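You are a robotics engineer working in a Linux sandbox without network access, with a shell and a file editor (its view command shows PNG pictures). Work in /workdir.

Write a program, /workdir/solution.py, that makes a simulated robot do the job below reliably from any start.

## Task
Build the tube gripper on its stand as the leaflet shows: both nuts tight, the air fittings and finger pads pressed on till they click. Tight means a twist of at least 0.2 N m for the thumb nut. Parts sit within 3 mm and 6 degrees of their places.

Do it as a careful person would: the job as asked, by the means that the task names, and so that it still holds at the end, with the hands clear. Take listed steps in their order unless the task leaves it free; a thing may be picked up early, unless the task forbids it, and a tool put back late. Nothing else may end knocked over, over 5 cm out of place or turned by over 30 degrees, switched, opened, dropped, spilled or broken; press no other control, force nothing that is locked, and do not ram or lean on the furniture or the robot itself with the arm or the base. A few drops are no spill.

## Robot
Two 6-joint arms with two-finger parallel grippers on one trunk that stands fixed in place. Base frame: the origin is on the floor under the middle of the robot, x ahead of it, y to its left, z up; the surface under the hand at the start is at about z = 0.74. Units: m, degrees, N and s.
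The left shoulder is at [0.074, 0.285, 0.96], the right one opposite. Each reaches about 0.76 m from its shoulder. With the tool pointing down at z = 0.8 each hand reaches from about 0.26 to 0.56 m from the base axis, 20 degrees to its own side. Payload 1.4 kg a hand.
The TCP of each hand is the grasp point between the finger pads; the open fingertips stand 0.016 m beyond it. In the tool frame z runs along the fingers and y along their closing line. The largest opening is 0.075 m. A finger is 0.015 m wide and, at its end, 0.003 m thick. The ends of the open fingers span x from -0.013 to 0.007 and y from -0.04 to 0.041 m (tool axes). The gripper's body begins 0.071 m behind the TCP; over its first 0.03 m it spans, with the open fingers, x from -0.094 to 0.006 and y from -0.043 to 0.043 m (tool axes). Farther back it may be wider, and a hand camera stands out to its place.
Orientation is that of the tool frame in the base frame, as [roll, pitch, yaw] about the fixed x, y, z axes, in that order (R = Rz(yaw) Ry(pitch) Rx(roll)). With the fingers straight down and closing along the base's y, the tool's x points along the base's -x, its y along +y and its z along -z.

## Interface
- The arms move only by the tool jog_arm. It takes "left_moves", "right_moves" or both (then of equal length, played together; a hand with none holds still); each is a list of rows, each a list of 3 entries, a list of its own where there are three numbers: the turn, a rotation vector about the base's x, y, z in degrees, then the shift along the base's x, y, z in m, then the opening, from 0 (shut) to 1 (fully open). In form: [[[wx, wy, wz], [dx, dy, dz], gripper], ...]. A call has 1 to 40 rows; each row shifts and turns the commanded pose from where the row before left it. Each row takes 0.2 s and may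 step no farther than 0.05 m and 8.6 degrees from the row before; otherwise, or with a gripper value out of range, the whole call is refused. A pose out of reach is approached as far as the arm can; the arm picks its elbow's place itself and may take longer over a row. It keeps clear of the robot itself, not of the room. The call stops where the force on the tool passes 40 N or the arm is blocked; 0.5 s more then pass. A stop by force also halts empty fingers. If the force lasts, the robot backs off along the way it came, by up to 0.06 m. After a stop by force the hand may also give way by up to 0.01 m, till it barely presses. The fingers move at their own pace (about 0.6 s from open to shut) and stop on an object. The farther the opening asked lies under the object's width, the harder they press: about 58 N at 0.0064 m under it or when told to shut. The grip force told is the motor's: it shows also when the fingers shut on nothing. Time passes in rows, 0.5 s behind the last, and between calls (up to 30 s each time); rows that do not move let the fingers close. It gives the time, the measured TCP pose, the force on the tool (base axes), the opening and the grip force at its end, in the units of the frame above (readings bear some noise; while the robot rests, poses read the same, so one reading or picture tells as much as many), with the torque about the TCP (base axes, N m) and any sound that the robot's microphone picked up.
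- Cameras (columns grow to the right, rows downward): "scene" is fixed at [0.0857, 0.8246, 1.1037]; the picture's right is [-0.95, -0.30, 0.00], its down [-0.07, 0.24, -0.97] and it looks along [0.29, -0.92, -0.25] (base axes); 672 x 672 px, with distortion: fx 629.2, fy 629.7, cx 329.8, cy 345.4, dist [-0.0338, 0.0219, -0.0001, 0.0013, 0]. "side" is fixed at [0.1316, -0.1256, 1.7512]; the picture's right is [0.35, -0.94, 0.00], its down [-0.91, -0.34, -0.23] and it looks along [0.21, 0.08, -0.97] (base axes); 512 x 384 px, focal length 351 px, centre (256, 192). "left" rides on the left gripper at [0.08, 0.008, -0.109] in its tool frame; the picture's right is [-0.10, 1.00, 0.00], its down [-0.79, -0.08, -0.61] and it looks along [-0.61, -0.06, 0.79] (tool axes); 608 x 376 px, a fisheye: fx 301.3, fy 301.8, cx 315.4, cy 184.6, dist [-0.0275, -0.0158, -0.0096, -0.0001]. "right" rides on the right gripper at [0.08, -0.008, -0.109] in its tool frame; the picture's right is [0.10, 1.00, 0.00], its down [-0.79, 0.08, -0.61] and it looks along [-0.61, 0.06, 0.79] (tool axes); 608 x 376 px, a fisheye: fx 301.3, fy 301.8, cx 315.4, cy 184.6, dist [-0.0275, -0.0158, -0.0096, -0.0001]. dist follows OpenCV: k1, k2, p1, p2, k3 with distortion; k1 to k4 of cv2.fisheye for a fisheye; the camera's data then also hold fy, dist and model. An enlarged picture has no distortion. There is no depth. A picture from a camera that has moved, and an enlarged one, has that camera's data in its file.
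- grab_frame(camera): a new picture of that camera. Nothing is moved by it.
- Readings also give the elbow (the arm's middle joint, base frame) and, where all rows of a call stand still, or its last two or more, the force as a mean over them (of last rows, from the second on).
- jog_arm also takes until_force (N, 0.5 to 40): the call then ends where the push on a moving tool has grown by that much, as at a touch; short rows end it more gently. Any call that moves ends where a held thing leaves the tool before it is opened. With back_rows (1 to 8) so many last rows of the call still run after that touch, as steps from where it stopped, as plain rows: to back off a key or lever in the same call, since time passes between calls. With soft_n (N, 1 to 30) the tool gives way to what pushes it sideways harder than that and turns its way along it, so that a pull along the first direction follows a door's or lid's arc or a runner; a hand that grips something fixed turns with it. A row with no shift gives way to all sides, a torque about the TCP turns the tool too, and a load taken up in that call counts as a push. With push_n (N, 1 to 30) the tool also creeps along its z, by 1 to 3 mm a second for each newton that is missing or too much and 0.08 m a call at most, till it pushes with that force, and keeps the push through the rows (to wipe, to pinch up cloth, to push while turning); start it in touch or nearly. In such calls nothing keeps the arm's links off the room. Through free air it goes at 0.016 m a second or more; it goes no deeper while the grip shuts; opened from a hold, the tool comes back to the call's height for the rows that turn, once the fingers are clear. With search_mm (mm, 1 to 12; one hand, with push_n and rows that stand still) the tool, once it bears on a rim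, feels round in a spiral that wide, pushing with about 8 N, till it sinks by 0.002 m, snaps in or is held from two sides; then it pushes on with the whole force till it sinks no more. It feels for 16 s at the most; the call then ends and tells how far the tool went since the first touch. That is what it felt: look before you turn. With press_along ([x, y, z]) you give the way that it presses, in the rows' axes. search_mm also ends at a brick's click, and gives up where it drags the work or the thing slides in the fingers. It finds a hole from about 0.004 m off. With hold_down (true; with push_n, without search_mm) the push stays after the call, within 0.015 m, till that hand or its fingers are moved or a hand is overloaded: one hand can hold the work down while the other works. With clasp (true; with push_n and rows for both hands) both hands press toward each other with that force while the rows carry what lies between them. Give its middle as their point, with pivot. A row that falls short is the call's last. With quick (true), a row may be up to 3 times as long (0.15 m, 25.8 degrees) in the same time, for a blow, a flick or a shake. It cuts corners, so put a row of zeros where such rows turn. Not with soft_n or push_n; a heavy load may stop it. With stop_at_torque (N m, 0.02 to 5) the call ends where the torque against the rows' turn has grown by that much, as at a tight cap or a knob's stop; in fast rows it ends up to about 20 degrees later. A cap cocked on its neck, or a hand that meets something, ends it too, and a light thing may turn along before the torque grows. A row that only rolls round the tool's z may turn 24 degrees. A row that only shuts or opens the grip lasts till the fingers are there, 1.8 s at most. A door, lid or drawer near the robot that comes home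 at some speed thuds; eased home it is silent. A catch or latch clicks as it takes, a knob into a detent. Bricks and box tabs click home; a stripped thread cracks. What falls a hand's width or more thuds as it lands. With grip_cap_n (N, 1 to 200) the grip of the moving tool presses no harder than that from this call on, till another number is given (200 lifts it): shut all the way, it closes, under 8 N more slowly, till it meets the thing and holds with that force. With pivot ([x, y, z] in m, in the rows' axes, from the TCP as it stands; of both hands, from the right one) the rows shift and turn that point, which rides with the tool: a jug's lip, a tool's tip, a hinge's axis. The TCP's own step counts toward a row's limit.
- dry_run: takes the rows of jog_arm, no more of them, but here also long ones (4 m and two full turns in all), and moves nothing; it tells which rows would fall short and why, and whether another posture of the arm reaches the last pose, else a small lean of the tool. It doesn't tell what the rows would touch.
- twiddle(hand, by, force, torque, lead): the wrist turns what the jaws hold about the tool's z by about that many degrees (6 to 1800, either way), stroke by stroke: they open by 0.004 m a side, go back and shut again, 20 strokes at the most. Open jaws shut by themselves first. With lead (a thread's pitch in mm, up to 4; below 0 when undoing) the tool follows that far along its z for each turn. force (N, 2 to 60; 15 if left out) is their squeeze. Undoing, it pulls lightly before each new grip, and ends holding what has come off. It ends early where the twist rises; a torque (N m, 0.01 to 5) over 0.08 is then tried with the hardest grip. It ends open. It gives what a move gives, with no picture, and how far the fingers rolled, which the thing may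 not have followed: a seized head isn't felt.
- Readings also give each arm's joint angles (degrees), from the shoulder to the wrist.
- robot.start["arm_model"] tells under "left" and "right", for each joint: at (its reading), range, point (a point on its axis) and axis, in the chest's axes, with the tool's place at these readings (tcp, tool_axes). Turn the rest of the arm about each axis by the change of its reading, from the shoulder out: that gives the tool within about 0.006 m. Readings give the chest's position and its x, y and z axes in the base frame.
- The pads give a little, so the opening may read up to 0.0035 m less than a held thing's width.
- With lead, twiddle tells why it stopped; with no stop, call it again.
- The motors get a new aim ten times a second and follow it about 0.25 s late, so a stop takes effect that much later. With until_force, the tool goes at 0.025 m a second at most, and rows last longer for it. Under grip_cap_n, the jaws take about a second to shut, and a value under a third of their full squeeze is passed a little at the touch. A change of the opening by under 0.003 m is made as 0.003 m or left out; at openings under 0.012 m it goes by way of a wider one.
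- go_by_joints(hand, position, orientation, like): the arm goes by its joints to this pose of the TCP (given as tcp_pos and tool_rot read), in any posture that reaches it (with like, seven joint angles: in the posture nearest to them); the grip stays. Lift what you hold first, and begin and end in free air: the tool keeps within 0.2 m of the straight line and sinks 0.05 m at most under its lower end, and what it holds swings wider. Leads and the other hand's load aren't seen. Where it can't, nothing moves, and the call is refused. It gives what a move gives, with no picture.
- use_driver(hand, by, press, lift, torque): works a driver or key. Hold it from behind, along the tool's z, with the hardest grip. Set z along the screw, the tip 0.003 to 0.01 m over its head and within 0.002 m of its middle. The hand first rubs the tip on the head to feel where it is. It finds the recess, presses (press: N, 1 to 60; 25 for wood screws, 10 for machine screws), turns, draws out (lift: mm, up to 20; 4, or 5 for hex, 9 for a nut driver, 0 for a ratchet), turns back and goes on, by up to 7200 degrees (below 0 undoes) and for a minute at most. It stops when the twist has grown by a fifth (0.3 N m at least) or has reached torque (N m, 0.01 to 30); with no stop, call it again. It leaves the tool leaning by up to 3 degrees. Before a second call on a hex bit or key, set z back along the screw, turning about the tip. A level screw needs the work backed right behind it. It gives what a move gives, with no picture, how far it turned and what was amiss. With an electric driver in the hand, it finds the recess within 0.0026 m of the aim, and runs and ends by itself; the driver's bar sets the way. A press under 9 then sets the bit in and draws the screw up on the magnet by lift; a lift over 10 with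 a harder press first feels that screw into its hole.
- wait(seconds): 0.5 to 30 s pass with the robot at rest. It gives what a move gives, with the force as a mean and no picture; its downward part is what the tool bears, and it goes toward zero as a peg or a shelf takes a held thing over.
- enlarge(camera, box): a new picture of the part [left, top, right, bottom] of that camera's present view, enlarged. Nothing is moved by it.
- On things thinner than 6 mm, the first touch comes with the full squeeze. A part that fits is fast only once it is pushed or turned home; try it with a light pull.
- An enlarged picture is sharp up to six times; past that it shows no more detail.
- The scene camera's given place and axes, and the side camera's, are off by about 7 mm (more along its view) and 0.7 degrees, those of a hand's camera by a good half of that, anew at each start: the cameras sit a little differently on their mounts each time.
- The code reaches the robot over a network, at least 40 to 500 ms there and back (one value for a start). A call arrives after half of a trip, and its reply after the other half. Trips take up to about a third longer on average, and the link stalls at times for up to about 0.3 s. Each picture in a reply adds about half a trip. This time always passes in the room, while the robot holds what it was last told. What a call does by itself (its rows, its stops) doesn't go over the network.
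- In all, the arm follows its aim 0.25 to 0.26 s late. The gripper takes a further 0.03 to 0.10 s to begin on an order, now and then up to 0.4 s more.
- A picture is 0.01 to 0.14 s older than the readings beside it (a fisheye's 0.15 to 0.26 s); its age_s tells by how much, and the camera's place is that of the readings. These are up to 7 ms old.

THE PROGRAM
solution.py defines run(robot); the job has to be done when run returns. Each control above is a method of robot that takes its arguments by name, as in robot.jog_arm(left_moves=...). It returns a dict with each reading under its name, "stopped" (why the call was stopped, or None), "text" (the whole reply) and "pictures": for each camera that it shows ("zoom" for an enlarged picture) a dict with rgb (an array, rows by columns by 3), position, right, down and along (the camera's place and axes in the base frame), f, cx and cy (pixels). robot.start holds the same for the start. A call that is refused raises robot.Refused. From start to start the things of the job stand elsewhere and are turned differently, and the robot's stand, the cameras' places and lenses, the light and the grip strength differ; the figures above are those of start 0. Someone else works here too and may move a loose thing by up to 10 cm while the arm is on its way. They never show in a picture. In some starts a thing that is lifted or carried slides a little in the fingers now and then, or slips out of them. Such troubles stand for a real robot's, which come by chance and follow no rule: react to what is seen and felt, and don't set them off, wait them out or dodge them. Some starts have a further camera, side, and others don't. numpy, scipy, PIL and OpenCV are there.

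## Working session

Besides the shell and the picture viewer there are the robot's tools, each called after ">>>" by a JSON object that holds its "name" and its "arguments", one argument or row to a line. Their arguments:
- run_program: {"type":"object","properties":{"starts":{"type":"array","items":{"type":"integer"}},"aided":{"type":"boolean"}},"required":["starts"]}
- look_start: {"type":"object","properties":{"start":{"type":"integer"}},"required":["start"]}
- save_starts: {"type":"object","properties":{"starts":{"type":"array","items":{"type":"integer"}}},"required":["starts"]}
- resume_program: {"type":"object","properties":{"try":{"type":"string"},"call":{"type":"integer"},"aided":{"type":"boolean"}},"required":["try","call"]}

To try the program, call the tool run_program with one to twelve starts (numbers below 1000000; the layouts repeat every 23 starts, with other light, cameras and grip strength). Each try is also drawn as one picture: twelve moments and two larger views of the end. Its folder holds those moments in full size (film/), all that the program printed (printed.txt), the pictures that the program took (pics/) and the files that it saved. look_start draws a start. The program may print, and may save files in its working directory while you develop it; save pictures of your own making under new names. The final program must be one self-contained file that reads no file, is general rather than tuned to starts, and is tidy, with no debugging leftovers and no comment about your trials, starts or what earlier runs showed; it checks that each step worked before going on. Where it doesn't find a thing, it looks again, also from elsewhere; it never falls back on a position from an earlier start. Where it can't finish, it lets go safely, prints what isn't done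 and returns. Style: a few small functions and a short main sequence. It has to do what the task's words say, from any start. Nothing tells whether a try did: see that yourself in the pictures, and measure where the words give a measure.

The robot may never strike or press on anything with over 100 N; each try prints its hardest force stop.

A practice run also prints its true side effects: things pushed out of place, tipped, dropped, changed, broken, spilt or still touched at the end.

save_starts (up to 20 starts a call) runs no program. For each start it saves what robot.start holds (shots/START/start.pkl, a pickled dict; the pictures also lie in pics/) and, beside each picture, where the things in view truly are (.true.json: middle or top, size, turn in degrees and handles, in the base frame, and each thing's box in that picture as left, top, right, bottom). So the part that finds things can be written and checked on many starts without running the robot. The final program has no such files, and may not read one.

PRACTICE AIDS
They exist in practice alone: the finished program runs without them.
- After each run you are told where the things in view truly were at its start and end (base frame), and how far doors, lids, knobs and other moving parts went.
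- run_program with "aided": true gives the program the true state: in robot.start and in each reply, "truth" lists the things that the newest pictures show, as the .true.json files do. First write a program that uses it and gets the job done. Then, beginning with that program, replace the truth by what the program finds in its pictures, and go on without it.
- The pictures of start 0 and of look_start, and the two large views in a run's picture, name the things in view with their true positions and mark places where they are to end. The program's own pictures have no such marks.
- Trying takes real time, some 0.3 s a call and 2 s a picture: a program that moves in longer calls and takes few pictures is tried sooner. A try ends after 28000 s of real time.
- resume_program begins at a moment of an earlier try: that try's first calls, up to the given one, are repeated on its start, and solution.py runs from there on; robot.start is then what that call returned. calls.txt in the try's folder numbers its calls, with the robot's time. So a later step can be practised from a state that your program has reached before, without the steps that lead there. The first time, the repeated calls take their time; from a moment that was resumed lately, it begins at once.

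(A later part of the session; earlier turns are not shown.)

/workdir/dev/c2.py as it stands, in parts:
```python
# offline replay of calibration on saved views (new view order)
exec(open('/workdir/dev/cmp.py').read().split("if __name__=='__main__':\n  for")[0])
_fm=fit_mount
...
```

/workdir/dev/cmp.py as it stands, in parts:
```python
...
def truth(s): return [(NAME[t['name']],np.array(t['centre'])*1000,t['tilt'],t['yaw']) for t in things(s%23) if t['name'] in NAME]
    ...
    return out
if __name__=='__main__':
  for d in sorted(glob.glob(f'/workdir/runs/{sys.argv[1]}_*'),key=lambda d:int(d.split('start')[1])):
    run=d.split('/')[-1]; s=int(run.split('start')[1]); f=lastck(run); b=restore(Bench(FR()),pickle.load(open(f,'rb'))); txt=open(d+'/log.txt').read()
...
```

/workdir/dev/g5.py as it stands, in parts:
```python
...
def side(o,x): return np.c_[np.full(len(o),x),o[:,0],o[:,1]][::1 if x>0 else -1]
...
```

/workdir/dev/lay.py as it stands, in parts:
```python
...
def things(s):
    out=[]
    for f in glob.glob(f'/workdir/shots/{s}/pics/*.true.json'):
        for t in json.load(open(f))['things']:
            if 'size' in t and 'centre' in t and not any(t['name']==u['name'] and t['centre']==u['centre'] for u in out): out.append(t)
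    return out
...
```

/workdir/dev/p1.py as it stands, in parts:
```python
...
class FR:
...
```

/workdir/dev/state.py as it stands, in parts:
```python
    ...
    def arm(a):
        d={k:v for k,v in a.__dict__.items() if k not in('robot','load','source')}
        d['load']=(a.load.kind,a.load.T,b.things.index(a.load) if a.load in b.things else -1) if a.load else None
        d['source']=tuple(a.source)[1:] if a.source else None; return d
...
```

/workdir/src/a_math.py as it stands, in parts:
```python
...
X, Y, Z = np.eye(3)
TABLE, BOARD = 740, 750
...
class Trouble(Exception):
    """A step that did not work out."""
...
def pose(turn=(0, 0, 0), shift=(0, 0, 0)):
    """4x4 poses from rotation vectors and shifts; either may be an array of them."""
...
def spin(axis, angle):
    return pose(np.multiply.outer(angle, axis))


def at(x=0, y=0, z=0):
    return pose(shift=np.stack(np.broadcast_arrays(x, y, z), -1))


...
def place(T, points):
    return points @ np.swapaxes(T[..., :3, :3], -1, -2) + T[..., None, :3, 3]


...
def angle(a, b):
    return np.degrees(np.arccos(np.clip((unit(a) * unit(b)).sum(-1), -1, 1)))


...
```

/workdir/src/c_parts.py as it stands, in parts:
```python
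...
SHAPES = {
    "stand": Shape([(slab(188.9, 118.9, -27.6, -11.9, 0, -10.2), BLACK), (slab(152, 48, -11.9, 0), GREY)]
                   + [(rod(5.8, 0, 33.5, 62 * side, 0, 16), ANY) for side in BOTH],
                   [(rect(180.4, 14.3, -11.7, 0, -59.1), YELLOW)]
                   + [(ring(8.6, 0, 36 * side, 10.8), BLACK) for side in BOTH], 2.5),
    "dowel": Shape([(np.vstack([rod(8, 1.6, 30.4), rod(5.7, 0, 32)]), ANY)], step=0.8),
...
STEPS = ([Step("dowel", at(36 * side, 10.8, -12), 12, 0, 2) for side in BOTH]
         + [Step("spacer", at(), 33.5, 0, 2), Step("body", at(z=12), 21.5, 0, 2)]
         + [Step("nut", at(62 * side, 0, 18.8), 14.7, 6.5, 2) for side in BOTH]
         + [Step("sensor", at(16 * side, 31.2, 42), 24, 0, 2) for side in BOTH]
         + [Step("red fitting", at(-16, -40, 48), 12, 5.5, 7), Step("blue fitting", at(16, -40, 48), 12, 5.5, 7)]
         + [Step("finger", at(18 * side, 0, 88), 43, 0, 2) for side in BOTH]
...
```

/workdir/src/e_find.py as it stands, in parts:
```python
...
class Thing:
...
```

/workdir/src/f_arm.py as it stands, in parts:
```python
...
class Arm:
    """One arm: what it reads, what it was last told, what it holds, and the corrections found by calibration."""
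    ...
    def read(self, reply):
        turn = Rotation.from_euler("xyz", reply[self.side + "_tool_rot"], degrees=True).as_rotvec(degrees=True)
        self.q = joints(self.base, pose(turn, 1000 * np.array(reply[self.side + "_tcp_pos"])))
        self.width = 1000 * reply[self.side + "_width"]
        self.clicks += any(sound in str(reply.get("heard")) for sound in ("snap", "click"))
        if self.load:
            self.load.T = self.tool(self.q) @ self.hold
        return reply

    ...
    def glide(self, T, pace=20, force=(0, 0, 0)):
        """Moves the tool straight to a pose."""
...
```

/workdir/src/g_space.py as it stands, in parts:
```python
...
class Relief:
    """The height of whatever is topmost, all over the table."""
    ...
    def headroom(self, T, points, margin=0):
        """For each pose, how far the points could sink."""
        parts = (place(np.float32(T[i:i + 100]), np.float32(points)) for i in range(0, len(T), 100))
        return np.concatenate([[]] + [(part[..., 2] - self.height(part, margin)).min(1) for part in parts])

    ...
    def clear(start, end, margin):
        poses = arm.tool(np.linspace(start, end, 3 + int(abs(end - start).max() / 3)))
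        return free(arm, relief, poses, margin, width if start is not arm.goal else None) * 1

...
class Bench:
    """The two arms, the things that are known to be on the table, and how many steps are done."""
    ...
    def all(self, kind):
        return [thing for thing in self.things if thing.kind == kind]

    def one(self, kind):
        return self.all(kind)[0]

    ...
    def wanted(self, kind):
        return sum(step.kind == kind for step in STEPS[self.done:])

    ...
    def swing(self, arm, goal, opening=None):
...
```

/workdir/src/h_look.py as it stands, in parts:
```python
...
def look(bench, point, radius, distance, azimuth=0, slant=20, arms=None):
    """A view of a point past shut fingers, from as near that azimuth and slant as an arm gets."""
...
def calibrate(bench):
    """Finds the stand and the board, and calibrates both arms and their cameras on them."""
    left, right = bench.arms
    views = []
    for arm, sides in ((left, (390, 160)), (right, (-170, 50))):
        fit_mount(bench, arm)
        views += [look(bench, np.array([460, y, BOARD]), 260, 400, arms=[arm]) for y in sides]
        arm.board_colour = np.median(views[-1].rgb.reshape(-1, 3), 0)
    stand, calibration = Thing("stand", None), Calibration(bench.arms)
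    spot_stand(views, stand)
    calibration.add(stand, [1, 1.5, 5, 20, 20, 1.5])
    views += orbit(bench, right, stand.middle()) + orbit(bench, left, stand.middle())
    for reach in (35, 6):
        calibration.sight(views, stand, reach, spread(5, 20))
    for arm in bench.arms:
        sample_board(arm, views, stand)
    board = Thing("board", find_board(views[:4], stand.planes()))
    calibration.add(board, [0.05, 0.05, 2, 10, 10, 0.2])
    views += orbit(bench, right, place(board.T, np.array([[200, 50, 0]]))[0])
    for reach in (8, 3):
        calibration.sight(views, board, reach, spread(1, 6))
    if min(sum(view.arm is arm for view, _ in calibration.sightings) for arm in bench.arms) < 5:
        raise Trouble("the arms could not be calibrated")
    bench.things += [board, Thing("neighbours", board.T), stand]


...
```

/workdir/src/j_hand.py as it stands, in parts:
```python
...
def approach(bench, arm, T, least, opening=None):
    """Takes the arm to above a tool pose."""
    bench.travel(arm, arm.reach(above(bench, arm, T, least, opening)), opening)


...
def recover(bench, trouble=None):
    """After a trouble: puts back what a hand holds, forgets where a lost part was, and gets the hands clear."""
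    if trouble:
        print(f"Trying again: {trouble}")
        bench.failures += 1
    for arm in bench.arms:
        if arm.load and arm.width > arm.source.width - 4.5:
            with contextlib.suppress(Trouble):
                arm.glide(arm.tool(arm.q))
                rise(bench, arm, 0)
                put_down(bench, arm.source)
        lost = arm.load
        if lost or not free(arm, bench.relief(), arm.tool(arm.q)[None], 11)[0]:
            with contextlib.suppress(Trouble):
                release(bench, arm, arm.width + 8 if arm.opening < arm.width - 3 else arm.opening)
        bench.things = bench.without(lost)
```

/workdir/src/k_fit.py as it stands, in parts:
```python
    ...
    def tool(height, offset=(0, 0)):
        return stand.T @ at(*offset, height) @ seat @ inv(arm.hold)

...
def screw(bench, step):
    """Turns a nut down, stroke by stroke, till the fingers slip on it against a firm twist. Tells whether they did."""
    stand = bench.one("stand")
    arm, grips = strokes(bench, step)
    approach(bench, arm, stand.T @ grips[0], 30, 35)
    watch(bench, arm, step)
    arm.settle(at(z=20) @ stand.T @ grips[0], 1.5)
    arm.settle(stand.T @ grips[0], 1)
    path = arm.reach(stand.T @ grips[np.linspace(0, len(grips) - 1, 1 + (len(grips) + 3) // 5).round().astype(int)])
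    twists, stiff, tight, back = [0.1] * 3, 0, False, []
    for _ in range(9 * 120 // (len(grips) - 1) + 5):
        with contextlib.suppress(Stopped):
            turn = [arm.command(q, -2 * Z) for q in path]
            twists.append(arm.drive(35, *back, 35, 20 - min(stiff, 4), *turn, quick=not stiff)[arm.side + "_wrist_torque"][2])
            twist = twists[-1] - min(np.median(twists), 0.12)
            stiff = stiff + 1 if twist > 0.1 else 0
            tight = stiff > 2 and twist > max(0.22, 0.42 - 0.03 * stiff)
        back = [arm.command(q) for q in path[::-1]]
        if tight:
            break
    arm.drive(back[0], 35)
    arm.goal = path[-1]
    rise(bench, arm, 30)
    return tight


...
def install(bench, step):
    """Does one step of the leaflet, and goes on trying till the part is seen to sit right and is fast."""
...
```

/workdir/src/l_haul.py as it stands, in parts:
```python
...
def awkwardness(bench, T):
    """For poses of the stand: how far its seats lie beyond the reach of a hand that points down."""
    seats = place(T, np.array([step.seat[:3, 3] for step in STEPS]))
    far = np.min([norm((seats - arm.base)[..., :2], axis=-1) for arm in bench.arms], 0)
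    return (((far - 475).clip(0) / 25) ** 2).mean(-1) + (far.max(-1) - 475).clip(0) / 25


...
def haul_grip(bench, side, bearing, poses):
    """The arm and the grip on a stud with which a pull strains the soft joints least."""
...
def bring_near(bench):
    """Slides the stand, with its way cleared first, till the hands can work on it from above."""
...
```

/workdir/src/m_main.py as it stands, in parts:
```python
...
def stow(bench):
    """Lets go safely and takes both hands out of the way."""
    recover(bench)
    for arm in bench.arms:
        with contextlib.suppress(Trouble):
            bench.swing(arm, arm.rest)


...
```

```bash
cd /workdir && cat > dev/mock.py <<'E'
# planner-level test on true layouts: python dev/mock.py 0 1 2 ...
exec(open('/workdir/dev/cmp.py').read().split("if __name__=='__main__':\n  for d")[0])
import traceback
class Mock:
    Refused=type('Refused',(Exception,),{})
    def __init__(s,n):
        s.start=FR(n).start; s.T={k:pose(Rotation.from_euler('xyz',s.start[k+'_tool_rot'],degrees=True).as_rotvec(degrees=True),1000*np.array(s.start[k+'_tcp_pos'])) for k in('left','right')}; s.w={'left':.075,'right':.075}; s.t=0; s.b=None; s.k=0
    def reply(s,heard=None):
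        r=dict(stopped=None,heard=heard)
        for k,T in s.T.items(): r.update({k+'_tool_rot':Rotation.from_matrix(T[:3,:3]).as_euler('xyz',degrees=True),k+'_tcp_pos':T[:3,3]/1000,k+'_width':s.w[k],k+'_wrist_torque':[0,0,.1 if s.k%40<30 else .6]})
        return r
    def wait(s,seconds): s.t+=seconds+.3; return s.reply()
    def jog_arm(s,quick=False,**k):
        (n,rows),=k.items(); a=n[:-6]; assert 1<=len(rows)<=40
        for w,d,o in rows:
            assert norm(w)<=8.6*(1+2*quick) and norm(d)<=.05*(1+2*quick) and 0<=o<=1,(w,d,o)
            t=s.T[a]; s.T[a]=pose(np.array(w,float),t[:3,3]+1000*np.array(d))@at(*-t[:3,3])@t
        s.w[a]=max(o*.075,s.hold.get(a,0)); s.t+=.8+.2*len(rows); s.k+=round(o*75)in range(16,21); return s.reply()
def build(n):
    r=Mock(n); b=Bench(r); r.hold={}; b.unknown=TABLE
    for t in things(n):
        c=np.array(t['centre'])*1000
        if 'board' in t['name'] and 'kit' in t['name']: T=at(*c[:2],BOARD)@spin(Z,t['yaw']); b.things+=[Thing('board',T),Thing('neighbours',T)]
    for k,c,tilt,yaw in sorted(truth(n),key=lambda t:t[0]!='stand'):
        if k=='stand': b.things.append(Thing(k,at(*c[:2],781)@spin(Z,yaw)@at(0,10.2,0))); continue
        sh=SHAPES[k]; opts=[spin(Z,yaw)@spin(ax,tilt*sg)@at(*-sh.middle) for ax in((X,) if k in('body',) else (Y,X)) for sg in(1,-1)]
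        rel=Relief(b.all('board')); T=min((at(*c)@o for o in opts),key=lambda T:abs(rel.headroom(T[None],sh.edges[:,:3],-4)[0]))
        b.things.append(Thing(k,T))
    for a in b.arms: b.swing(a,a.rest)
    return r,b
OUT=[]
def shoot(self,p,r): self.robot.t+=1.3
Arm.shoot=shoot
fit_stand=lambda *a:None; observe=lambda *a:True; refind_stand=lambda b:None
def feel_hold(b,arm): pass
_pick,_plan,_release,_ph,_strokes=pick,plan,release,push_home,strokes
def pick(b,t,m):
    _d=m.arm.drive
    def d(*c,**k):
        if len(c)==1 and np.ndim(c[0])==0 and c[0]==0: m.arm.robot.hold[m.arm.side]=(m.width-1)/1000
        return _d(*c,**k)
    m.arm.drive=d
    try: return _pick(b,t,m)
    finally: del m.arm.drive
def release(b,a,o):
    a.robot.hold[a.side]=0; t=a.load
    if t: a.read(a.robot.reply()); 
    if t and getattr(a,'target',None) is not None: t.T=a.target
    a.target=None; _release(b,a,o)
_pd=put_down
def put_down(b,m): m.arm.target=m.T; _pd(b,m)
def plan(b,t,*a,**k):
    m=_plan(b,t,*a,**k); OUT.append('%s%.0f/%.0f%s'%(m.arm.side[0],angle((t.T@m.grip)[:3,2],-Z),angle((m.T@m.grip)[:3,2],-Z),'' if m.final else '>')); return m
def push_home(a,m): a.clicks+=1
def strokes(b,s):
    a,g=_strokes(b,s); OUT.append('[%s%d° lean%.0f]'%(a.side[0],3*len(g)-3,angle(g[0][:3,2],-Z))); return a,g
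def sighted(b,step):
    top=place(b.one('stand').T@step.seat,Z[None]*(SHAPES[step.kind].corners[:,2].max()-6))[0]; look(b,top,50,170+SHAPES[step.kind].radius,0,45)
    return Thing(step.kind,b.one('stand').T@step.seat) if len(b.all(step.kind))<b.wanted(step.kind) else None
def survey(*a,**k): raise Trouble('survey')
def haul(b,side,bearing,poses):
    a,T=haul_grip(b,side,bearing,poses); approach(b,a,T,35,22); b.one('stand').T=poses[-1]; OUT.append('HAUL%s(%d,%d)'%(a.side[0],bearing,10*len(poses)-10)); a.glide(at(z=40)@a.tool(a.goal))
def print(*a): OUT.append('<'+str(a[0]).replace('Trying again: ','')+'>')
import builtins
if __name__=='__main__':
  for n in map(int,sys.argv[1:]):
    OUT.clear(); t0=time.time()
    try:
        r,b=build(n); OUT.append('awk%.1f'%awkwardness(b,b.one('stand').T)); bring_near(b); OUT.append('awk%.1f'%awkwardness(b,b.one('stand').T))
        for step in STEPS:
            OUT.append('|'+step.kind[:3]); install(b,step)
        stow(b)
    except Trouble as e: OUT.append('FAIL '+str(e))
    except Exception: OUT.append(traceback.format_exc()[-700:])
    o=[x for i,x in enumerate(OUT) if x[0]!='<' or x not in OUT[max(0,i-3):i]]
    builtins.print(n,'%.0fs cpu%.0f'%(r.t,time.time()-t0),' '.join(o)[:900],flush=True)
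E
export OMP_NUM_THREADS=1; (timeout 560 python dev/mock.py 0 2 4 6 8 10 12 14 16 18 > /tmp/m0.txt 2>&1 &) ; timeout 560 python dev/mock.py 1 3 5 7 9 11 13 15 17 19 > /tmp/m1.txt 2>&1; sleep 5; cat /tmp/m0.txt /tmp/m1.txt
```

```text
0 751s cpu36 awk0.6 awk0.6 |dow l15/15 |dow r0/0 |spa r15/15 |bod l15/15 |nut r29/15> l45/45 [l60° lean20] |nut r15/15 [r60° lean20] |sen r15/15 |sen r15/15 |red l20/15> r30/60 |blu r16/15> l30/60 |fin r30/30 |fin l30/30 |pad r30/60 |pad l0/0> r45/45
2 607s cpu47 awk0.0 awk0.0 |dow l0/0 |dow l15/15 |spa l10/0 |bod l15/15 |nut l15/15 [l21° lean10] |nut l0/0 [l132° lean20] |sen l0/0 |sen l0/0 |red l14/15> l30/60 |blu l19/30> l30/60 |fin l0/0 |fin l0/0 |pad <no grip gets the pad to its place> l15/15> r45/45> l15/15 |pad <no grip gets the pad to its place> FAIL the pad could not be fitted
4 262s cpu5 awk20.9 awk20.9 |dow r45/45 |dow r15/15 <the dowel has slid too far in the fingers> r30/30 |spa l39/30 <the spacer has slid too far in the fingers> l39/30 l39/30 l39/30 |bod Traceback (most recent call last):
  File "/workdir/dev/mock.py", line 71, in <module>
    OUT.append('|'+step.kind[:3]); install(b,step)
                                   ~~~~~~~^^^^^^^^
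  File "lib", line 1608, in install
  File "lib", line 1443, in insert
  File "lib", line 1388, in fetch
  File "/workdir/dev/mock.py", line 53, in plan
    m=_plan(b,t,*a,**k); OUT.append('%s%.0f/%.0f%s'%(m.arm.side[0],angle((t.T@m.grip)[:3,2],-Z),angle((m.T@m.grip)[:3,2],-Z),'' if m.final else '>')); return m
  File "lib", line 1244, in plan
  File "lib", line 1215, in resting_places
  File "lib", line 834, in one
IndexError: list index out of range

6 221s cpu6 awk17.9 awk17.9 |dow l30/30 |dow l15/15 |spa l30/30 <the spacer has slid too far in the fingers> l30/30 l30/30 l30/30 l30/30 |bod Traceback (most recent call last):
  File "/workdir/dev/mock.py", line 71, in <module>
    OUT.append('|'+step.kind[:3]); install(b,step)
                                   ~~~~~~~^^^^^^^^
  File "lib", line 1608, in install
  File "lib", line 1443, in insert
  File "lib", line 1388, in fetch
  File "/workdir/dev/mock.py", line 53, in plan
    m=_plan(b,t,*a,**k); OUT.append('%s%.0f/%.0f%s'%(m.arm.side[0],angle((t.T@m.grip)[:3,2],-Z),angle((m.T@m.grip)[:3,2],-Z),'' if m.final else '>')); return m
  File "lib", line 1244, in plan
  File "lib", line 1215, in resting_places
  File "lib", line 834, in one
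IndexError: list index out of range

8 98s cpu3 awk1.5 awk1.5 |dow r45/45 |dow l30/30 |spa l15/15 |bod Traceback (most recent call last):
  File "/workdir/dev/mock.py", line 71, in <module>
    OUT.append('|'+step.kind[:3]); install(b,step)
                                   ~~~~~~~^^^^^^^^
  File "lib", line 1608, in install
  File "lib", line 1443, in insert
  File "lib", line 1388, in fetch
  File "/workdir/dev/mock.py", line 53, in plan
    m=_plan(b,t,*a,**k); OUT.append('%s%.0f/%.0f%s'%(m.arm.side[0],angle((t.T@m.grip)[:3,2],-Z),angle((m.T@m.grip)[:3,2],-Z),'' if m.final else '>')); return m
  File "lib", line 1244, in plan
  File "lib", line 1215, in resting_places
  File "lib", line 834, in one
IndexError: list index out of range

10 31s cpu1 awk0.0 awk0.0 |dow l0/0 |dow Traceback (most recent call last):
  File "/workdir/dev/mock.py", line 71, in <module>
    OUT.append('|'+step.kind[:3]); install(b,step)
                                   ~~~~~~~^^^^^^^^
  File "lib", line 1608, in install
  File "lib", line 1443, in insert
  File "lib", line 1388, in fetch
  File "/workdir/dev/mock.py", line 53, in plan
    m=_plan(b,t,*a,**k); OUT.append('%s%.0f/%.0f%s'%(m.arm.side[0],angle((t.T@m.grip)[:3,2],-Z),angle((m.T@m.grip)[:3,2],-Z),'' if m.final else '>')); return m
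  File "lib", line 1244, in plan
  File "lib", line 1215, in resting_places
  File "lib", line 834, in one
IndexError: list index out of range

12 537s cpu12 awk0.0 awk0.0 |dow l0/0 |dow l30/30 |spa l0/0 |bod l15/15 |nut l30/30 [l84° lean20] |nut l0/0 [l99° lean10] |sen l15/15 |sen l15/15 |red l46/45 |blu l46/45 |fin l15/15 |fin l15/15 |pad Traceback (most recent call last):
  File "/workdir/dev/mock.py", line 71, in <module>
    OUT.append('|'+step.kind[:3]); install(b,step)
                                   ~~~~~~~^^^^^^^^
  File "lib", line 1608, in install
  File "lib", line 1443, in insert
  File "lib", line 1388, in fetch
  File "/workdir/dev/mock.py", line 53, in plan
    m=_plan(b,t,*a,**k); OUT.append('%s%.0f/%.0f%s'%(m.arm.side[0],angle((t.T@m.grip)[:3,2],-Z),angle((m.T@m.grip)[:3,2],-Z),'' if m.final else '>')); return m
  File "lib", line 1244, in plan
  File "lib", line 1215, in resting_places
  File "lib", line 834, in one
IndexError: list index out of range

14 106s cpu3 awk1.7 awk1.7 |dow l0/0 |dow r15/15 |spa l5/15 |bod Traceback (most recent call last):
  File "/workdir/dev/mock.py", line 71, in <module>
    OUT.append('|'+step.kind[:3]); install(b,step)
                                   ~~~~~~~^^^^^^^^
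  File "lib", line 1608, in install
  File "lib", line 1443, in insert
  File "lib", line 1388, in fetch
  File "/workdir/dev/mock.py", line 53, in plan
    m=_plan(b,t,*a,**k); OUT.append('%s%.0f/%.0f%s'%(m.arm.side[0],angle((t.T@m.grip)[:3,2],-Z),angle((m.T@m.grip)[:3,2],-Z),'' if m.final else '>')); return m
  File "lib", line 1244, in plan
  File "lib", line 1215, in resting_places
  File "lib", line 834, in one
IndexError: list index out of range

16 102s cpu22 awk0.0 awk0.0 |dow l0/0 |dow r30/30 |spa l0/0 |bod <no grip gets the body to its place> FAIL the body could not be fitted
18 1092s cpu40 awk25.4 l15/0 HAULl(130,190) awk1.2 |dow l45/45 |dow l15/15 |spa l11/0 |bod l30/30> l15/15 |nut l0/0 [l81° lean0] |nut l0/0 [l87° lean0] |sen l30/30 |sen l45/45 |red l30/60 |blu l31/60 |fin r30/30 |fin l15/15 |pad r15/15> r30/60 |pad l45/45 <the pad has slid too far in the fingers> l45/45 l45/45 l45/45 l45/45 l45/45 l45/45 l45/45 l45/45 l45/45 l45/45 l45/45 l45/45 l45/45 FAIL the pad could not be fitted
1 99s cpu6 awk8.0 awk8.0 |dow l15/15 |dow l15/15 |spa l23/15 |bod Traceback (most recent call last):
  File "/workdir/dev/mock.py", line 71, in <module>
    OUT.append('|'+step.kind[:3]); install(b,step)
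                                   ~~~~~~~^^^^^^^^
  File "lib", line 1608, in install
  File "lib", line 1443, in insert
  File "lib", line 1388, in fetch
  File "/workdir/dev/mock.py", line 53, in plan
    m=_plan(b,t,*a,**k); OUT.append('%s%.0f/%.0f%s'%(m.arm.side[0],angle((t.T@m.grip)[:3,2],-Z),angle((m.T@m.grip)[:3,2],-Z),'' if m.final else '>')); return m
  File "lib", line 1244, in plan
  File "lib", line 1215, in resting_places
  File "lib", line 834, in one
IndexError: list index out of range

3 1173s cpu52 awk5.6 HAULl(130,140) awk0.0 |dow r30/30 |dow l0/0 |spa l12/0 |bod l30/30> l15/15 |nut r38/60 [l90° lean10] |nut l3/60 [l87° lean0] |sen l30/30 |sen l30/30 |red r5/15> l30/60 |blu r1/0> l45/45 |fin l30/30 |fin l30/30 |pad l0/0> l45/45 |pad r30/30> l45/45 <the pad has slid too far in the fingers> l45/45 l45/45 l45/45 l45/45 l30/60 l45/45 l45/45 l30/60 l45/45 l45/45 r30/60
5 100s cpu3 awk6.1 awk6.1 |dow l45/45 |dow l15/15 |spa l8/15 |bod Traceback (most recent call last):
  File "/workdir/dev/mock.py", line 71, in <module>
    OUT.append('|'+step.kind[:3]); install(b,step)
                                   ~~~~~~~^^^^^^^^
  File "lib", line 1608, in install
  File "lib", line 1443, in insert
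  File "lib", line 1388, in fetch
  File "/workdir/dev/mock.py", line 53, in plan
    m=_plan(b,t,*a,**k); OUT.append('%s%.0f/%.0f%s'%(m.arm.side[0],angle((t.T@m.grip)[:3,2],-Z),angle((m.T@m.grip)[:3,2],-Z),'' if m.final else '>')); return m
  File "lib", line 1244, in plan
  File "lib", line 1215, in resting_places
  File "lib", line 834, in one
IndexError: list index out of range

7 763s cpu28 awk0.0 awk0.0 |dow r0/0 |dow l0/0 |spa l9/15> l0/0 |bod l0/0 |nut r30/15> l45/45 [l90° lean0] |nut r0/0 [r75° lean10] |sen r30/30 |sen r30/30 |red l45/45> l30/60 |blu r1/0> l30/60 |fin l15/15 |fin l0/0 |pad r0/0> r45/45 |pad l45/45> l15/15
9 744s cpu25 awk4.1 l15/15 HAULl(200,100) awk0.0 |dow l15/15 |dow l0/0 |spa l0/0> l0/0 |bod l30/30> l15/15 |nut l30/30 [l84° lean0] |nut l30/30 [l111° lean50] |sen l30/30 |sen l30/30 |red l31/60 |blu r29/30> l30/60 |fin l15/15 |fin l30/60 |pad l0/0> l30/60 |pad l30/60
11 94s cpu2 awk2.5 awk2.5 |dow l30/30 |dow l45/45 |spa l5/15 |bod Traceback (most recent call last):
  File "/workdir/dev/mock.py", line 71, in <module>
    OUT.append('|'+step.kind[:3]); install(b,step)
                                   ~~~~~~~^^^^^^^^
  File "lib", line 1608, in install
  File "lib", line 1443, in insert
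  File "lib", line 1388, in fetch
  File "/workdir/dev/mock.py", line 53, in plan
    m=_plan(b,t,*a,**k); OUT.append('%s%.0f/%.0f%s'%(m.arm.side[0],angle((t.T@m.grip)[:3,2],-Z),angle((m.T@m.grip)[:3,2],-Z),'' if m.final else '>')); return m
  File "lib", line 1244, in plan
  File "lib", line 1215, in resting_places
  File "lib", line 834, in one
IndexError: list index out of range

13 341s cpu9 awk7.9 awk7.9 |dow r30/30 |dow r15/15 |spa l30/30 <the spacer has slid too far in the fingers> l30/30 l30/30 l30/30 l30/30 l30/30 l30/30 l30/30 l30/30 |bod Traceback (most recent call last):
  File "/workdir/dev/mock.py", line 71, in <module>
    OUT.append('|'+step.kind[:3]); install(b,step)
                                   ~~~~~~~^^^^^^^^
  File "lib", line 1608, in install
  File "lib", line 1443, in insert
  File "lib", line 1388, in fetch
  File "/workdir/dev/mock.py", line 53, in plan
    m=_plan(b,t,*a,**k); OUT.append('%s%.0f/%.0f%s'%(m.arm.side[0],angle((t.T@m.grip)[:3,2],-Z),angle((m.T@m.grip)[:3,2],-Z),'' if m.final else '>')); return m
  File "lib", line 1244, in plan
  File "lib", line 1215, in resting_places
  File "lib", line 834, in one
IndexError: list index out of range

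15 60s cpu23 awk26.1 <no grip gets the body to its place> awk26.1 |dow l30/30 |dow l45/45 |spa <no grip gets the spacer to its place> FAIL the spacer could not be fitted
17 75s cpu27 awk0.0 awk0.0 |dow <no grip gets the dowel to its place> l15/15 <the dowel has slid too far in the fingers> l0/0 |dow FAIL the dowel could not be fitted
19 748s cpu54 awk6.2 l0/0 l0/0 l0/0 HAULl(160,120) awk0.1 |dow r45/45 |dow l0/0 |spa l15/15 |bod l24/15 |nut l45/45 [l87° lean0] |nut l0/0 [l69° lean10] |sen r30/30> l15/15 |sen r30/30> l15/15 |red l31/60 |blu l1/0> l30/60 |fin l30/30 |fin l45/45 |pad <no grip gets the pad to its place> r15/15> l30/60 |pad <no grip gets the pad to its place> FAIL the pad could not be fitted
```

```bash
cd /workdir; wc -l src/*; cat src/a_math.py src/b_shape.py src/c_parts.py
```

```text
  122 src/a_math.py
   82 src/b_shape.py
  103 src/c_parts.py
  187 src/d_vision.py
  134 src/e_find.py
  120 src/f_arm.py
  117 src/g_space.py
  292 src/h_look.py
  104 src/i_plan.py
  153 src/j_hand.py
  207 src/k_fit.py
  110 src/l_haul.py
   22 src/m_main.py
 1753 total
"""Builds the tube gripper on its stand. Lengths are in mm, angles in degrees, forces in N."""
import collections
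import contextlib
import copy
import functools
import itertools
import operator

import cv2
import numpy as np
from numpy.linalg import inv, norm, solve
from scipy.spatial import ConvexHull
from scipy.spatial.transform import Rotation

X, Y, Z = np.eye(3)
TABLE, BOARD = 740, 750
by_first, by_merit = operator.itemgetter(0), operator.attrgetter("merit")


class Trouble(Exception):
    """A step that did not work out."""


class Stopped(Trouble):
    """A move that the robot ended early."""


# ---------------------------------------------------------------- poses

def pose(turn=(0, 0, 0), shift=(0, 0, 0)):
    """4x4 poses from rotation vectors and shifts; either may be an array of them."""
    w, shift = np.broadcast_arrays(np.radians(turn), shift)
    angle = norm(w, axis=-1)[..., None, None] + 1e-12
    k = np.cross(np.eye(3), w[..., None, :]) / angle
    T = np.zeros(w.shape[:-1] + (4, 4))
    T[..., :3, :3] = np.eye(3) + np.sin(angle) * k + (1 - np.cos(angle)) * k @ k
    T[..., :3, 3], T[..., 3, 3] = shift, 1
    return T


def spin(axis, angle):
    return pose(np.multiply.outer(angle, axis))


def at(x=0, y=0, z=0):
    return pose(shift=np.stack(np.broadcast_arrays(x, y, z), -1))


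def nudge(step):
    """The pose of a 6-vector: turn, then shift."""
    return pose(step[..., :3], step[..., 3:])


def gap(A, B):
    """The 6-vector that leads from pose A to pose B, in the axes of A."""
    D = inv(A) @ B
    return np.concatenate([Rotation.from_matrix(D[..., :3, :3]).as_rotvec(degrees=True), D[..., :3, 3]], -1)


def place(T, points):
    return points @ np.swapaxes(T[..., :3, :3], -1, -2) + T[..., None, :3, 3]


def unit(v):
    return v / (norm(v, axis=-1, keepdims=True) + 1e-12)


def angle(a, b):
    return np.degrees(np.arccos(np.clip((unit(a) * unit(b)).sum(-1), -1, 1)))


def heading(v):
    return np.degrees(np.arctan2(v[..., 1], v[..., 0]))


def facing(axis):
    """The least turn that brings z onto the axis."""
    return pose(unit(np.cross(Z, axis) + 1e-9 * X) * angle(Z, axis)[..., None])


def downward(yaw, pitch=0, roll=0):
    """The tool pointing down, leaning by pitch towards the heading yaw, with its camera behind it."""
    return spin(Z, yaw) @ spin(X, roll) @ spin(Y, 180 - np.asarray(pitch))


# ---------------------------------------------------------------- kinematics

AXES = np.array([Z, Y, Y, Y, X, Z])
LINKS = at(*np.array([[20, 0, 0], [0, 0, 264], [-60, 0, 245], [0, 0, 73.9], [0, 0, 0], [44.1, 0, 166.5]]).T)
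LOW, HIGH = np.array([[-148, -88, 2, -88, -88, -118], [148, 118, 175, 88, 88, 118]])
STIFFNESS = np.radians([80e3, 80e3, 80e3, 10e3, 10e3, 10e3])


def frames(base, q):
    """The frames of the six joints, before each one turns, and last that of the tool."""
    chain = [at(*base)]
    for i, axis in enumerate(AXES):
        chain.append(chain[-1] @ spin(axis, q[..., i]) @ LINKS[i])
    return chain


def joints(base, T):
    """The joint angles for tool poses; not a number where the arm is too short."""
    wrist = T[..., :3, :] @ [-44.1, 0, -166.5, 1] - base
    yaw = heading(wrist)
    R = spin(Z, -yaw) @ T
    pitch, side = np.arctan2(R[..., 0, 2], R[..., 2, 2]) % (2 * np.pi), np.arcsin(-R[..., 1, 2].clip(-1, 1))
    roll = heading((spin(X, -np.degrees(side)) @ spin(Y, -np.degrees(pitch)) @ R)[..., 0])
    r, z = norm(wrist[..., :2], axis=-1) - 20 - 73.9 * np.sin(pitch), wrist[..., 2] - 73.9 * np.cos(pitch)
    upper, fore = 264, np.hypot(60, 245)
    cosine = (r * r + z * z - upper ** 2 - fore ** 2) / (2 * upper * fore)
    bend = np.arccos(np.where(abs(cosine) < 1, cosine, np.nan))
    shoulder = np.arctan2(r, z) - np.arctan2(fore * np.sin(bend), upper + fore * np.cos(bend))
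    elbow = bend + np.arctan2(60, 245)
    return np.stack([yaw, *np.degrees([shoulder, elbow, pitch - shoulder - elbow, side]), roll], -1)


def leeway(q):
    """Degrees to the nearest joint limit; those to the stretched elbow are worth less."""
    return np.nan_to_num(np.minimum(np.minimum(q - LOW, HIGH - q).min(-1), 0.5 * (q[..., 2] - 23)), nan=-99)


# ---------------------------------------------------------------- shapes

def rect(width, depth, z, x=0, y=0):
    return np.array([[-1, -1, 0], [1, -1, 0], [1, 1, 0], [-1, 1, 0]]) * [width / 2, depth / 2, 0] + [x, y, z]


def ring(diameter, z, x=0, y=0, corners=20):
    return place(spin(Z, np.arange(corners) * 360 / corners), X[None] * diameter / 2)[:, 0] + [x, y, z]


def slab(width, depth, bottom, top, x=0, y=0):
    return np.vstack([rect(width, depth, z, x, y) for z in (bottom, top)])


def rod(diameter, bottom, top, x=0, y=0, corners=20):
    return np.vstack([ring(diameter, z, x, y, corners) for z in (bottom, top)])


class Shape:
    """Convex solids (corners, colour) and flat marks (outline, colour), as bounding planes and sample points."""

    def __init__(self, solids=(), marks=(), step=2):
        self.solids, self.marks, self.step = list(solids), list(marks), step
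        self.planes, self.edges, self.faces = [], [np.zeros((0, 12))], [np.zeros((0, 7))]
        for corners, colour in self.solids:
            self.add_solid(ConvexHull(corners), colour)
        for outline, colour in self.marks:
            normal = unit(np.cross(outline[1] - outline[0], outline[2] - outline[1]))
            for a, b in zip(outline, np.roll(outline, 1, 0)):
                self.add_edge(a, b, normal, normal)
            for triangle in zip(outline[1:], outline[2:], itertools.repeat(outline[0])):
                self.add_face(np.array(triangle), normal, colour)
        self.edges, self.faces = np.vstack(self.edges), np.vstack(self.faces)
        self.corners = np.vstack([corners for corners, _ in self.solids + self.marks])
        self.middle = (self.corners.min(0) + self.corners.max(0)) / 2
        self.radius = norm(self.corners - self.middle, axis=1).max()

    def add_solid(self, hull, colour):
        self.planes.append(np.unique(hull.equations.round(6), axis=0))
        normals = hull.equations[:, :3]
        for i, triangle in enumerate(hull.simplices):
            self.add_face(hull.points[triangle], normals[i], colour)
            for k, j in enumerate(hull.neighbors[i]):
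                if j > i and normals[i] @ normals[j] < 0.9999:
                    self.add_edge(*hull.points[np.delete(triangle, k)], normals[i], normals[j])

    def add_edge(self, a, b, first, second):
        count = int(norm(b - a) / self.step + len(self.edges) * 0.618 % 1)
        points = a + (np.arange(count)[:, None] + 0.5) / max(count, 1) * (b - a)
        self.edges.append(np.c_[points, np.tile(np.r_[unit(b - a), first, second], (count, 1))])

    def add_face(self, triangle, normal, colour):
        count = int(norm(np.cross(*(triangle[1:] - triangle[0]))) / (4 * self.step ** 2) + len(self.faces) * 0.618 % 1)
        u, v = np.sqrt((np.arange(count) + 0.5) / max(count, 1)), (np.arange(count) * 0.618 + 0.5) % 1
        points = np.c_[1 - u, u * (1 - v), u * v] @ triangle
        self.faces.append(np.c_[points, np.tile(np.r_[normal, colour], (count, 1))])

    def planes_at(self, T):
        return [planes @ inv(T) for planes in self.planes]


def outside(solids, points):
    """How far each point lies outside all the solids, each given by its planes."""
    if not solids:
        return np.full(points.shape[:-1], 999.0)
    planes = np.vstack(solids)
    starts = np.cumsum([0] + [len(p) for p in solids[:-1]])
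    return np.maximum.reduceat(points @ planes[:, :3].T + planes[:, 3], starts, -1).min(-1)


def hidden(solids, points, eye, margin=-0.25):
    """Which points the solids, grown by the margin, hide from the eye."""
    if not solids or not len(points):
        return np.zeros(len(points), bool)
    planes = np.vstack(solids)
    starts = np.cumsum([0] + [len(p) for p in solids[:-1]])
    rate = (eye - points) @ planes[:, :3].T + 1e-9
    cross = (margin - points @ planes[:, :3].T - planes[:, 3]) / rate
    enter = np.maximum.reduceat(np.where(rate < 0, cross, 0), starts, 1).clip(0)
    return (enter < np.minimum.reduceat(np.where(rate > 0, cross, 1), starts, 1).clip(max=1)).any(1)


# ---------------------------------------------------------------- the kit and the hand

ANY, GREY, BLACK, YELLOW, GOLD, ORANGE, RED, BLUE = range(8)
BOTH = (-1, 1)


def finger_pieces(width, sections):
    """Both fingers as convex pieces; a section gives z, the back edge, the inner face's relief and the thickness."""
    cuts = [[(x, width / 2 + relief + y, z) for x in (back, 6) for y in (0, thick)]
            for z, back, relief, thick in sections]
    return [(np.array(a + b) * [1, side, 1], BLACK) for a, b in zip(cuts, cuts[1:]) for side in BOTH]


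FINGER = ((16, -6.7, 0, 2.85), (-10.65, -29, 0.65, 6.9), (-30, -47.3, 2.1, 13.5), (-56, -90, 3, 22), (-74, -94, 3, 22))


@functools.cache
def hand(width):
    """The gripper in the tool frame: fingers, rail, motor, and last the camera's stalk and the camera."""
    body = (slab(104, 88, -92, -70, -42), rod(62, -200, -92, -44, 0, 8), slab(90, 24, -135, -119, 32),
            place(at(80, 0, -109) @ spin(Y, -37.6), slab(28, 44, -28, 0)))
    return Shape(finger_pieces(width, FINGER) + [(piece, BLACK) for piece in body], step=5)


def fingertips(width):
    shape = Shape(finger_pieces(width, FINGER[:3]), step=0.8)
    shape.edges = shape.edges[(abs(shape.edges[:, 5]) > 0.3) | (shape.edges[:, 2] > 15.9)]
    return shape


def fitting(colour):
    stem = np.vstack([ring(3.6, 0), rod(5.9, 1.8, 12)])
    return Shape([(stem, GOLD), (rod(14, 12, 18), GOLD), (rod(13.3, 18, 37.7), colour)], [(ring(5.5, 37.7), ANY)], 0.8)


def body():
    solids = [(slab(152, 40, 0, 6.8), GREY), (slab(45.2, 29.6, 6.8, 62), GREY), (slab(59.6, 15.5, 62, 68), GREY),
              (slab(57.8, 26, 26, 54, 0, 28), BLACK), (slab(58, 38, 32, 48, 0, -34), GREY)]
    marks = []
    for side, colour in zip(BOTH, (RED, BLUE)):
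        solids += [(slab(17.6, 19.6, 68, 76, 18 * side), GREY), (slab(6, 10, 76, 119, 18 * side), GREY)]
        marks += [(ring(7.1, 6.8, 62 * side), ANY), (ring(9.3, 6.8, 36 * side, 11), ANY),
                  (rect(10.8, 8.6, 54, 16 * side, 31.2), BLACK), (ring(20.8, 48, 16 * side, -40), colour),
                  (ring(6.3, 48, 16 * side, -40), ANY)]
    return Shape(solids, marks, 2)


def pad():
    ribs = [place(at(8 * side, y, 10) @ spin(Y, 90 * side), rect(16, 1.7, 0)) for side in BOTH for y in (-5, 5)]
    return Shape([(slab(16, 20, 0, 10), ORANGE), (slab(15.8, 19.8, 10, 19.8), ORANGE)],
                 [(outline, ORANGE) for outline in ribs + [rect(8.5, 12.6, 0)[::-1]]], 0.8)


# Each part's origin is the middle of its underside as it is fitted; the stand's lies on its block between the studs.
SHAPES = {
    "stand": Shape([(slab(188.9, 118.9, -27.6, -11.9, 0, -10.2), BLACK), (slab(152, 48, -11.9, 0), GREY)]
                   + [(rod(5.8, 0, 33.5, 62 * side, 0, 16), ANY) for side in BOTH],
                   [(rect(180.4, 14.3, -11.7, 0, -59.1), YELLOW)]
                   + [(ring(8.6, 0, 36 * side, 10.8), BLACK) for side in BOTH], 2.5),
    "dowel": Shape([(np.vstack([rod(8, 1.6, 30.4), rod(5.7, 0, 32)]), ANY)], step=0.8),
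    "spacer": Shape([(slab(152, 44, 0.3, 12), BLUE)],
                    [(ring(size, z, x * side, y)[::way], ANY) for side in BOTH for z, way in ((12, 1), (0.3, -1))
                     for size, x, y in ((7.3, 62, 0), (9.5, 36, 11))], 2),
    "body": body(),
    "nut": Shape([(rod(15, 0, 4.3), GOLD), (rod(25.5, 4.3, 16, corners=32), GOLD)],
                 [(ring(7.3, 16), ANY), (ring(7.3, 0)[::-1], ANY)], 0.8),
    "sensor": Shape([(slab(10, 8, 0, 36.8), YELLOW), (slab(9.85, 7.8, 36.8, 44), BLACK)], step=0.8),
    "red fitting": fitting(RED),
    "blue fitting": fitting(BLUE),
    "finger": Shape([(slab(16, 19.9, 0, 34), BLACK)],
                    [(rect(6.4, 10.4, 34), BLACK), (rect(6.4, 10.4, 0)[::-1], BLACK)], 0.8),
    "pad": pad(),
    "board": Shape([(slab(600, 320, -10, 0), ANY), (slab(165, 24, 0, 12.5, 202.5, 100), GREY),
                    (slab(80, 24, 0, 15, 157.5, 35), GREY)] + [(slab(8, 60, 0, 10, x, -55), GREY) for x in (-250, -160)],
                   [(ring(size, 12.5, x, 100), BLACK) for x, size in ((135, 9), (180, 7), (225, 9), (270, 7))], 4),
    "neighbours": Shape([(slab(150, 145, -10, 66, 400, 140), ANY),
                         (np.vstack([rect(480, 200, -10, 80, 365), rect(480, 20, 290, 80, 455)]), ANY)], step=50),
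    "robot": Shape([(slab(250, 980, 800, 900, 40), ANY)]
                   + [(rod(130, 900, 1020, 60, 300 * side, 8), ANY) for side in BOTH], step=50),
}

# The leaflet's steps: the part, its seat on the stand, the height above it at which it meets its hole or post, the
# height to which it slides under a light push, and that push.
Step = collections.namedtuple("Step", "kind seat entry proud push")
STEPS = ([Step("dowel", at(36 * side, 10.8, -12), 12, 0, 2) for side in BOTH]
         + [Step("spacer", at(), 33.5, 0, 2), Step("body", at(z=12), 21.5, 0, 2)]
         + [Step("nut", at(62 * side, 0, 18.8), 14.7, 6.5, 2) for side in BOTH]
         + [Step("sensor", at(16 * side, 31.2, 42), 24, 0, 2) for side in BOTH]
         + [Step("red fitting", at(-16, -40, 48), 12, 5.5, 7), Step("blue fitting", at(16, -40, 48), 12, 5.5, 7)]
         + [Step("finger", at(18 * side, 0, 88), 43, 0, 2) for side in BOTH]
         + [Step("pad", at(18 * side, 0, 122), 9, 1.5, 7) for side in BOTH])
CLICKING = ("red fitting", "blue fitting", "pad")
END_FOR_END = ("dowel", "spacer", "finger")


@functools.cache
def built(count):
    """The shape of the stand after that many steps."""
    members = [(SHAPES["stand"], np.eye(4))] + [(SHAPES[step.kind], step.seat) for step in STEPS[:count]]
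    return Shape([(place(T, corners), colour) for shape, T in members for corners, colour in shape.solids],
                 [(place(T, corners), colour) for shape, T in members for corners, colour in shape.marks], 1.5)
```

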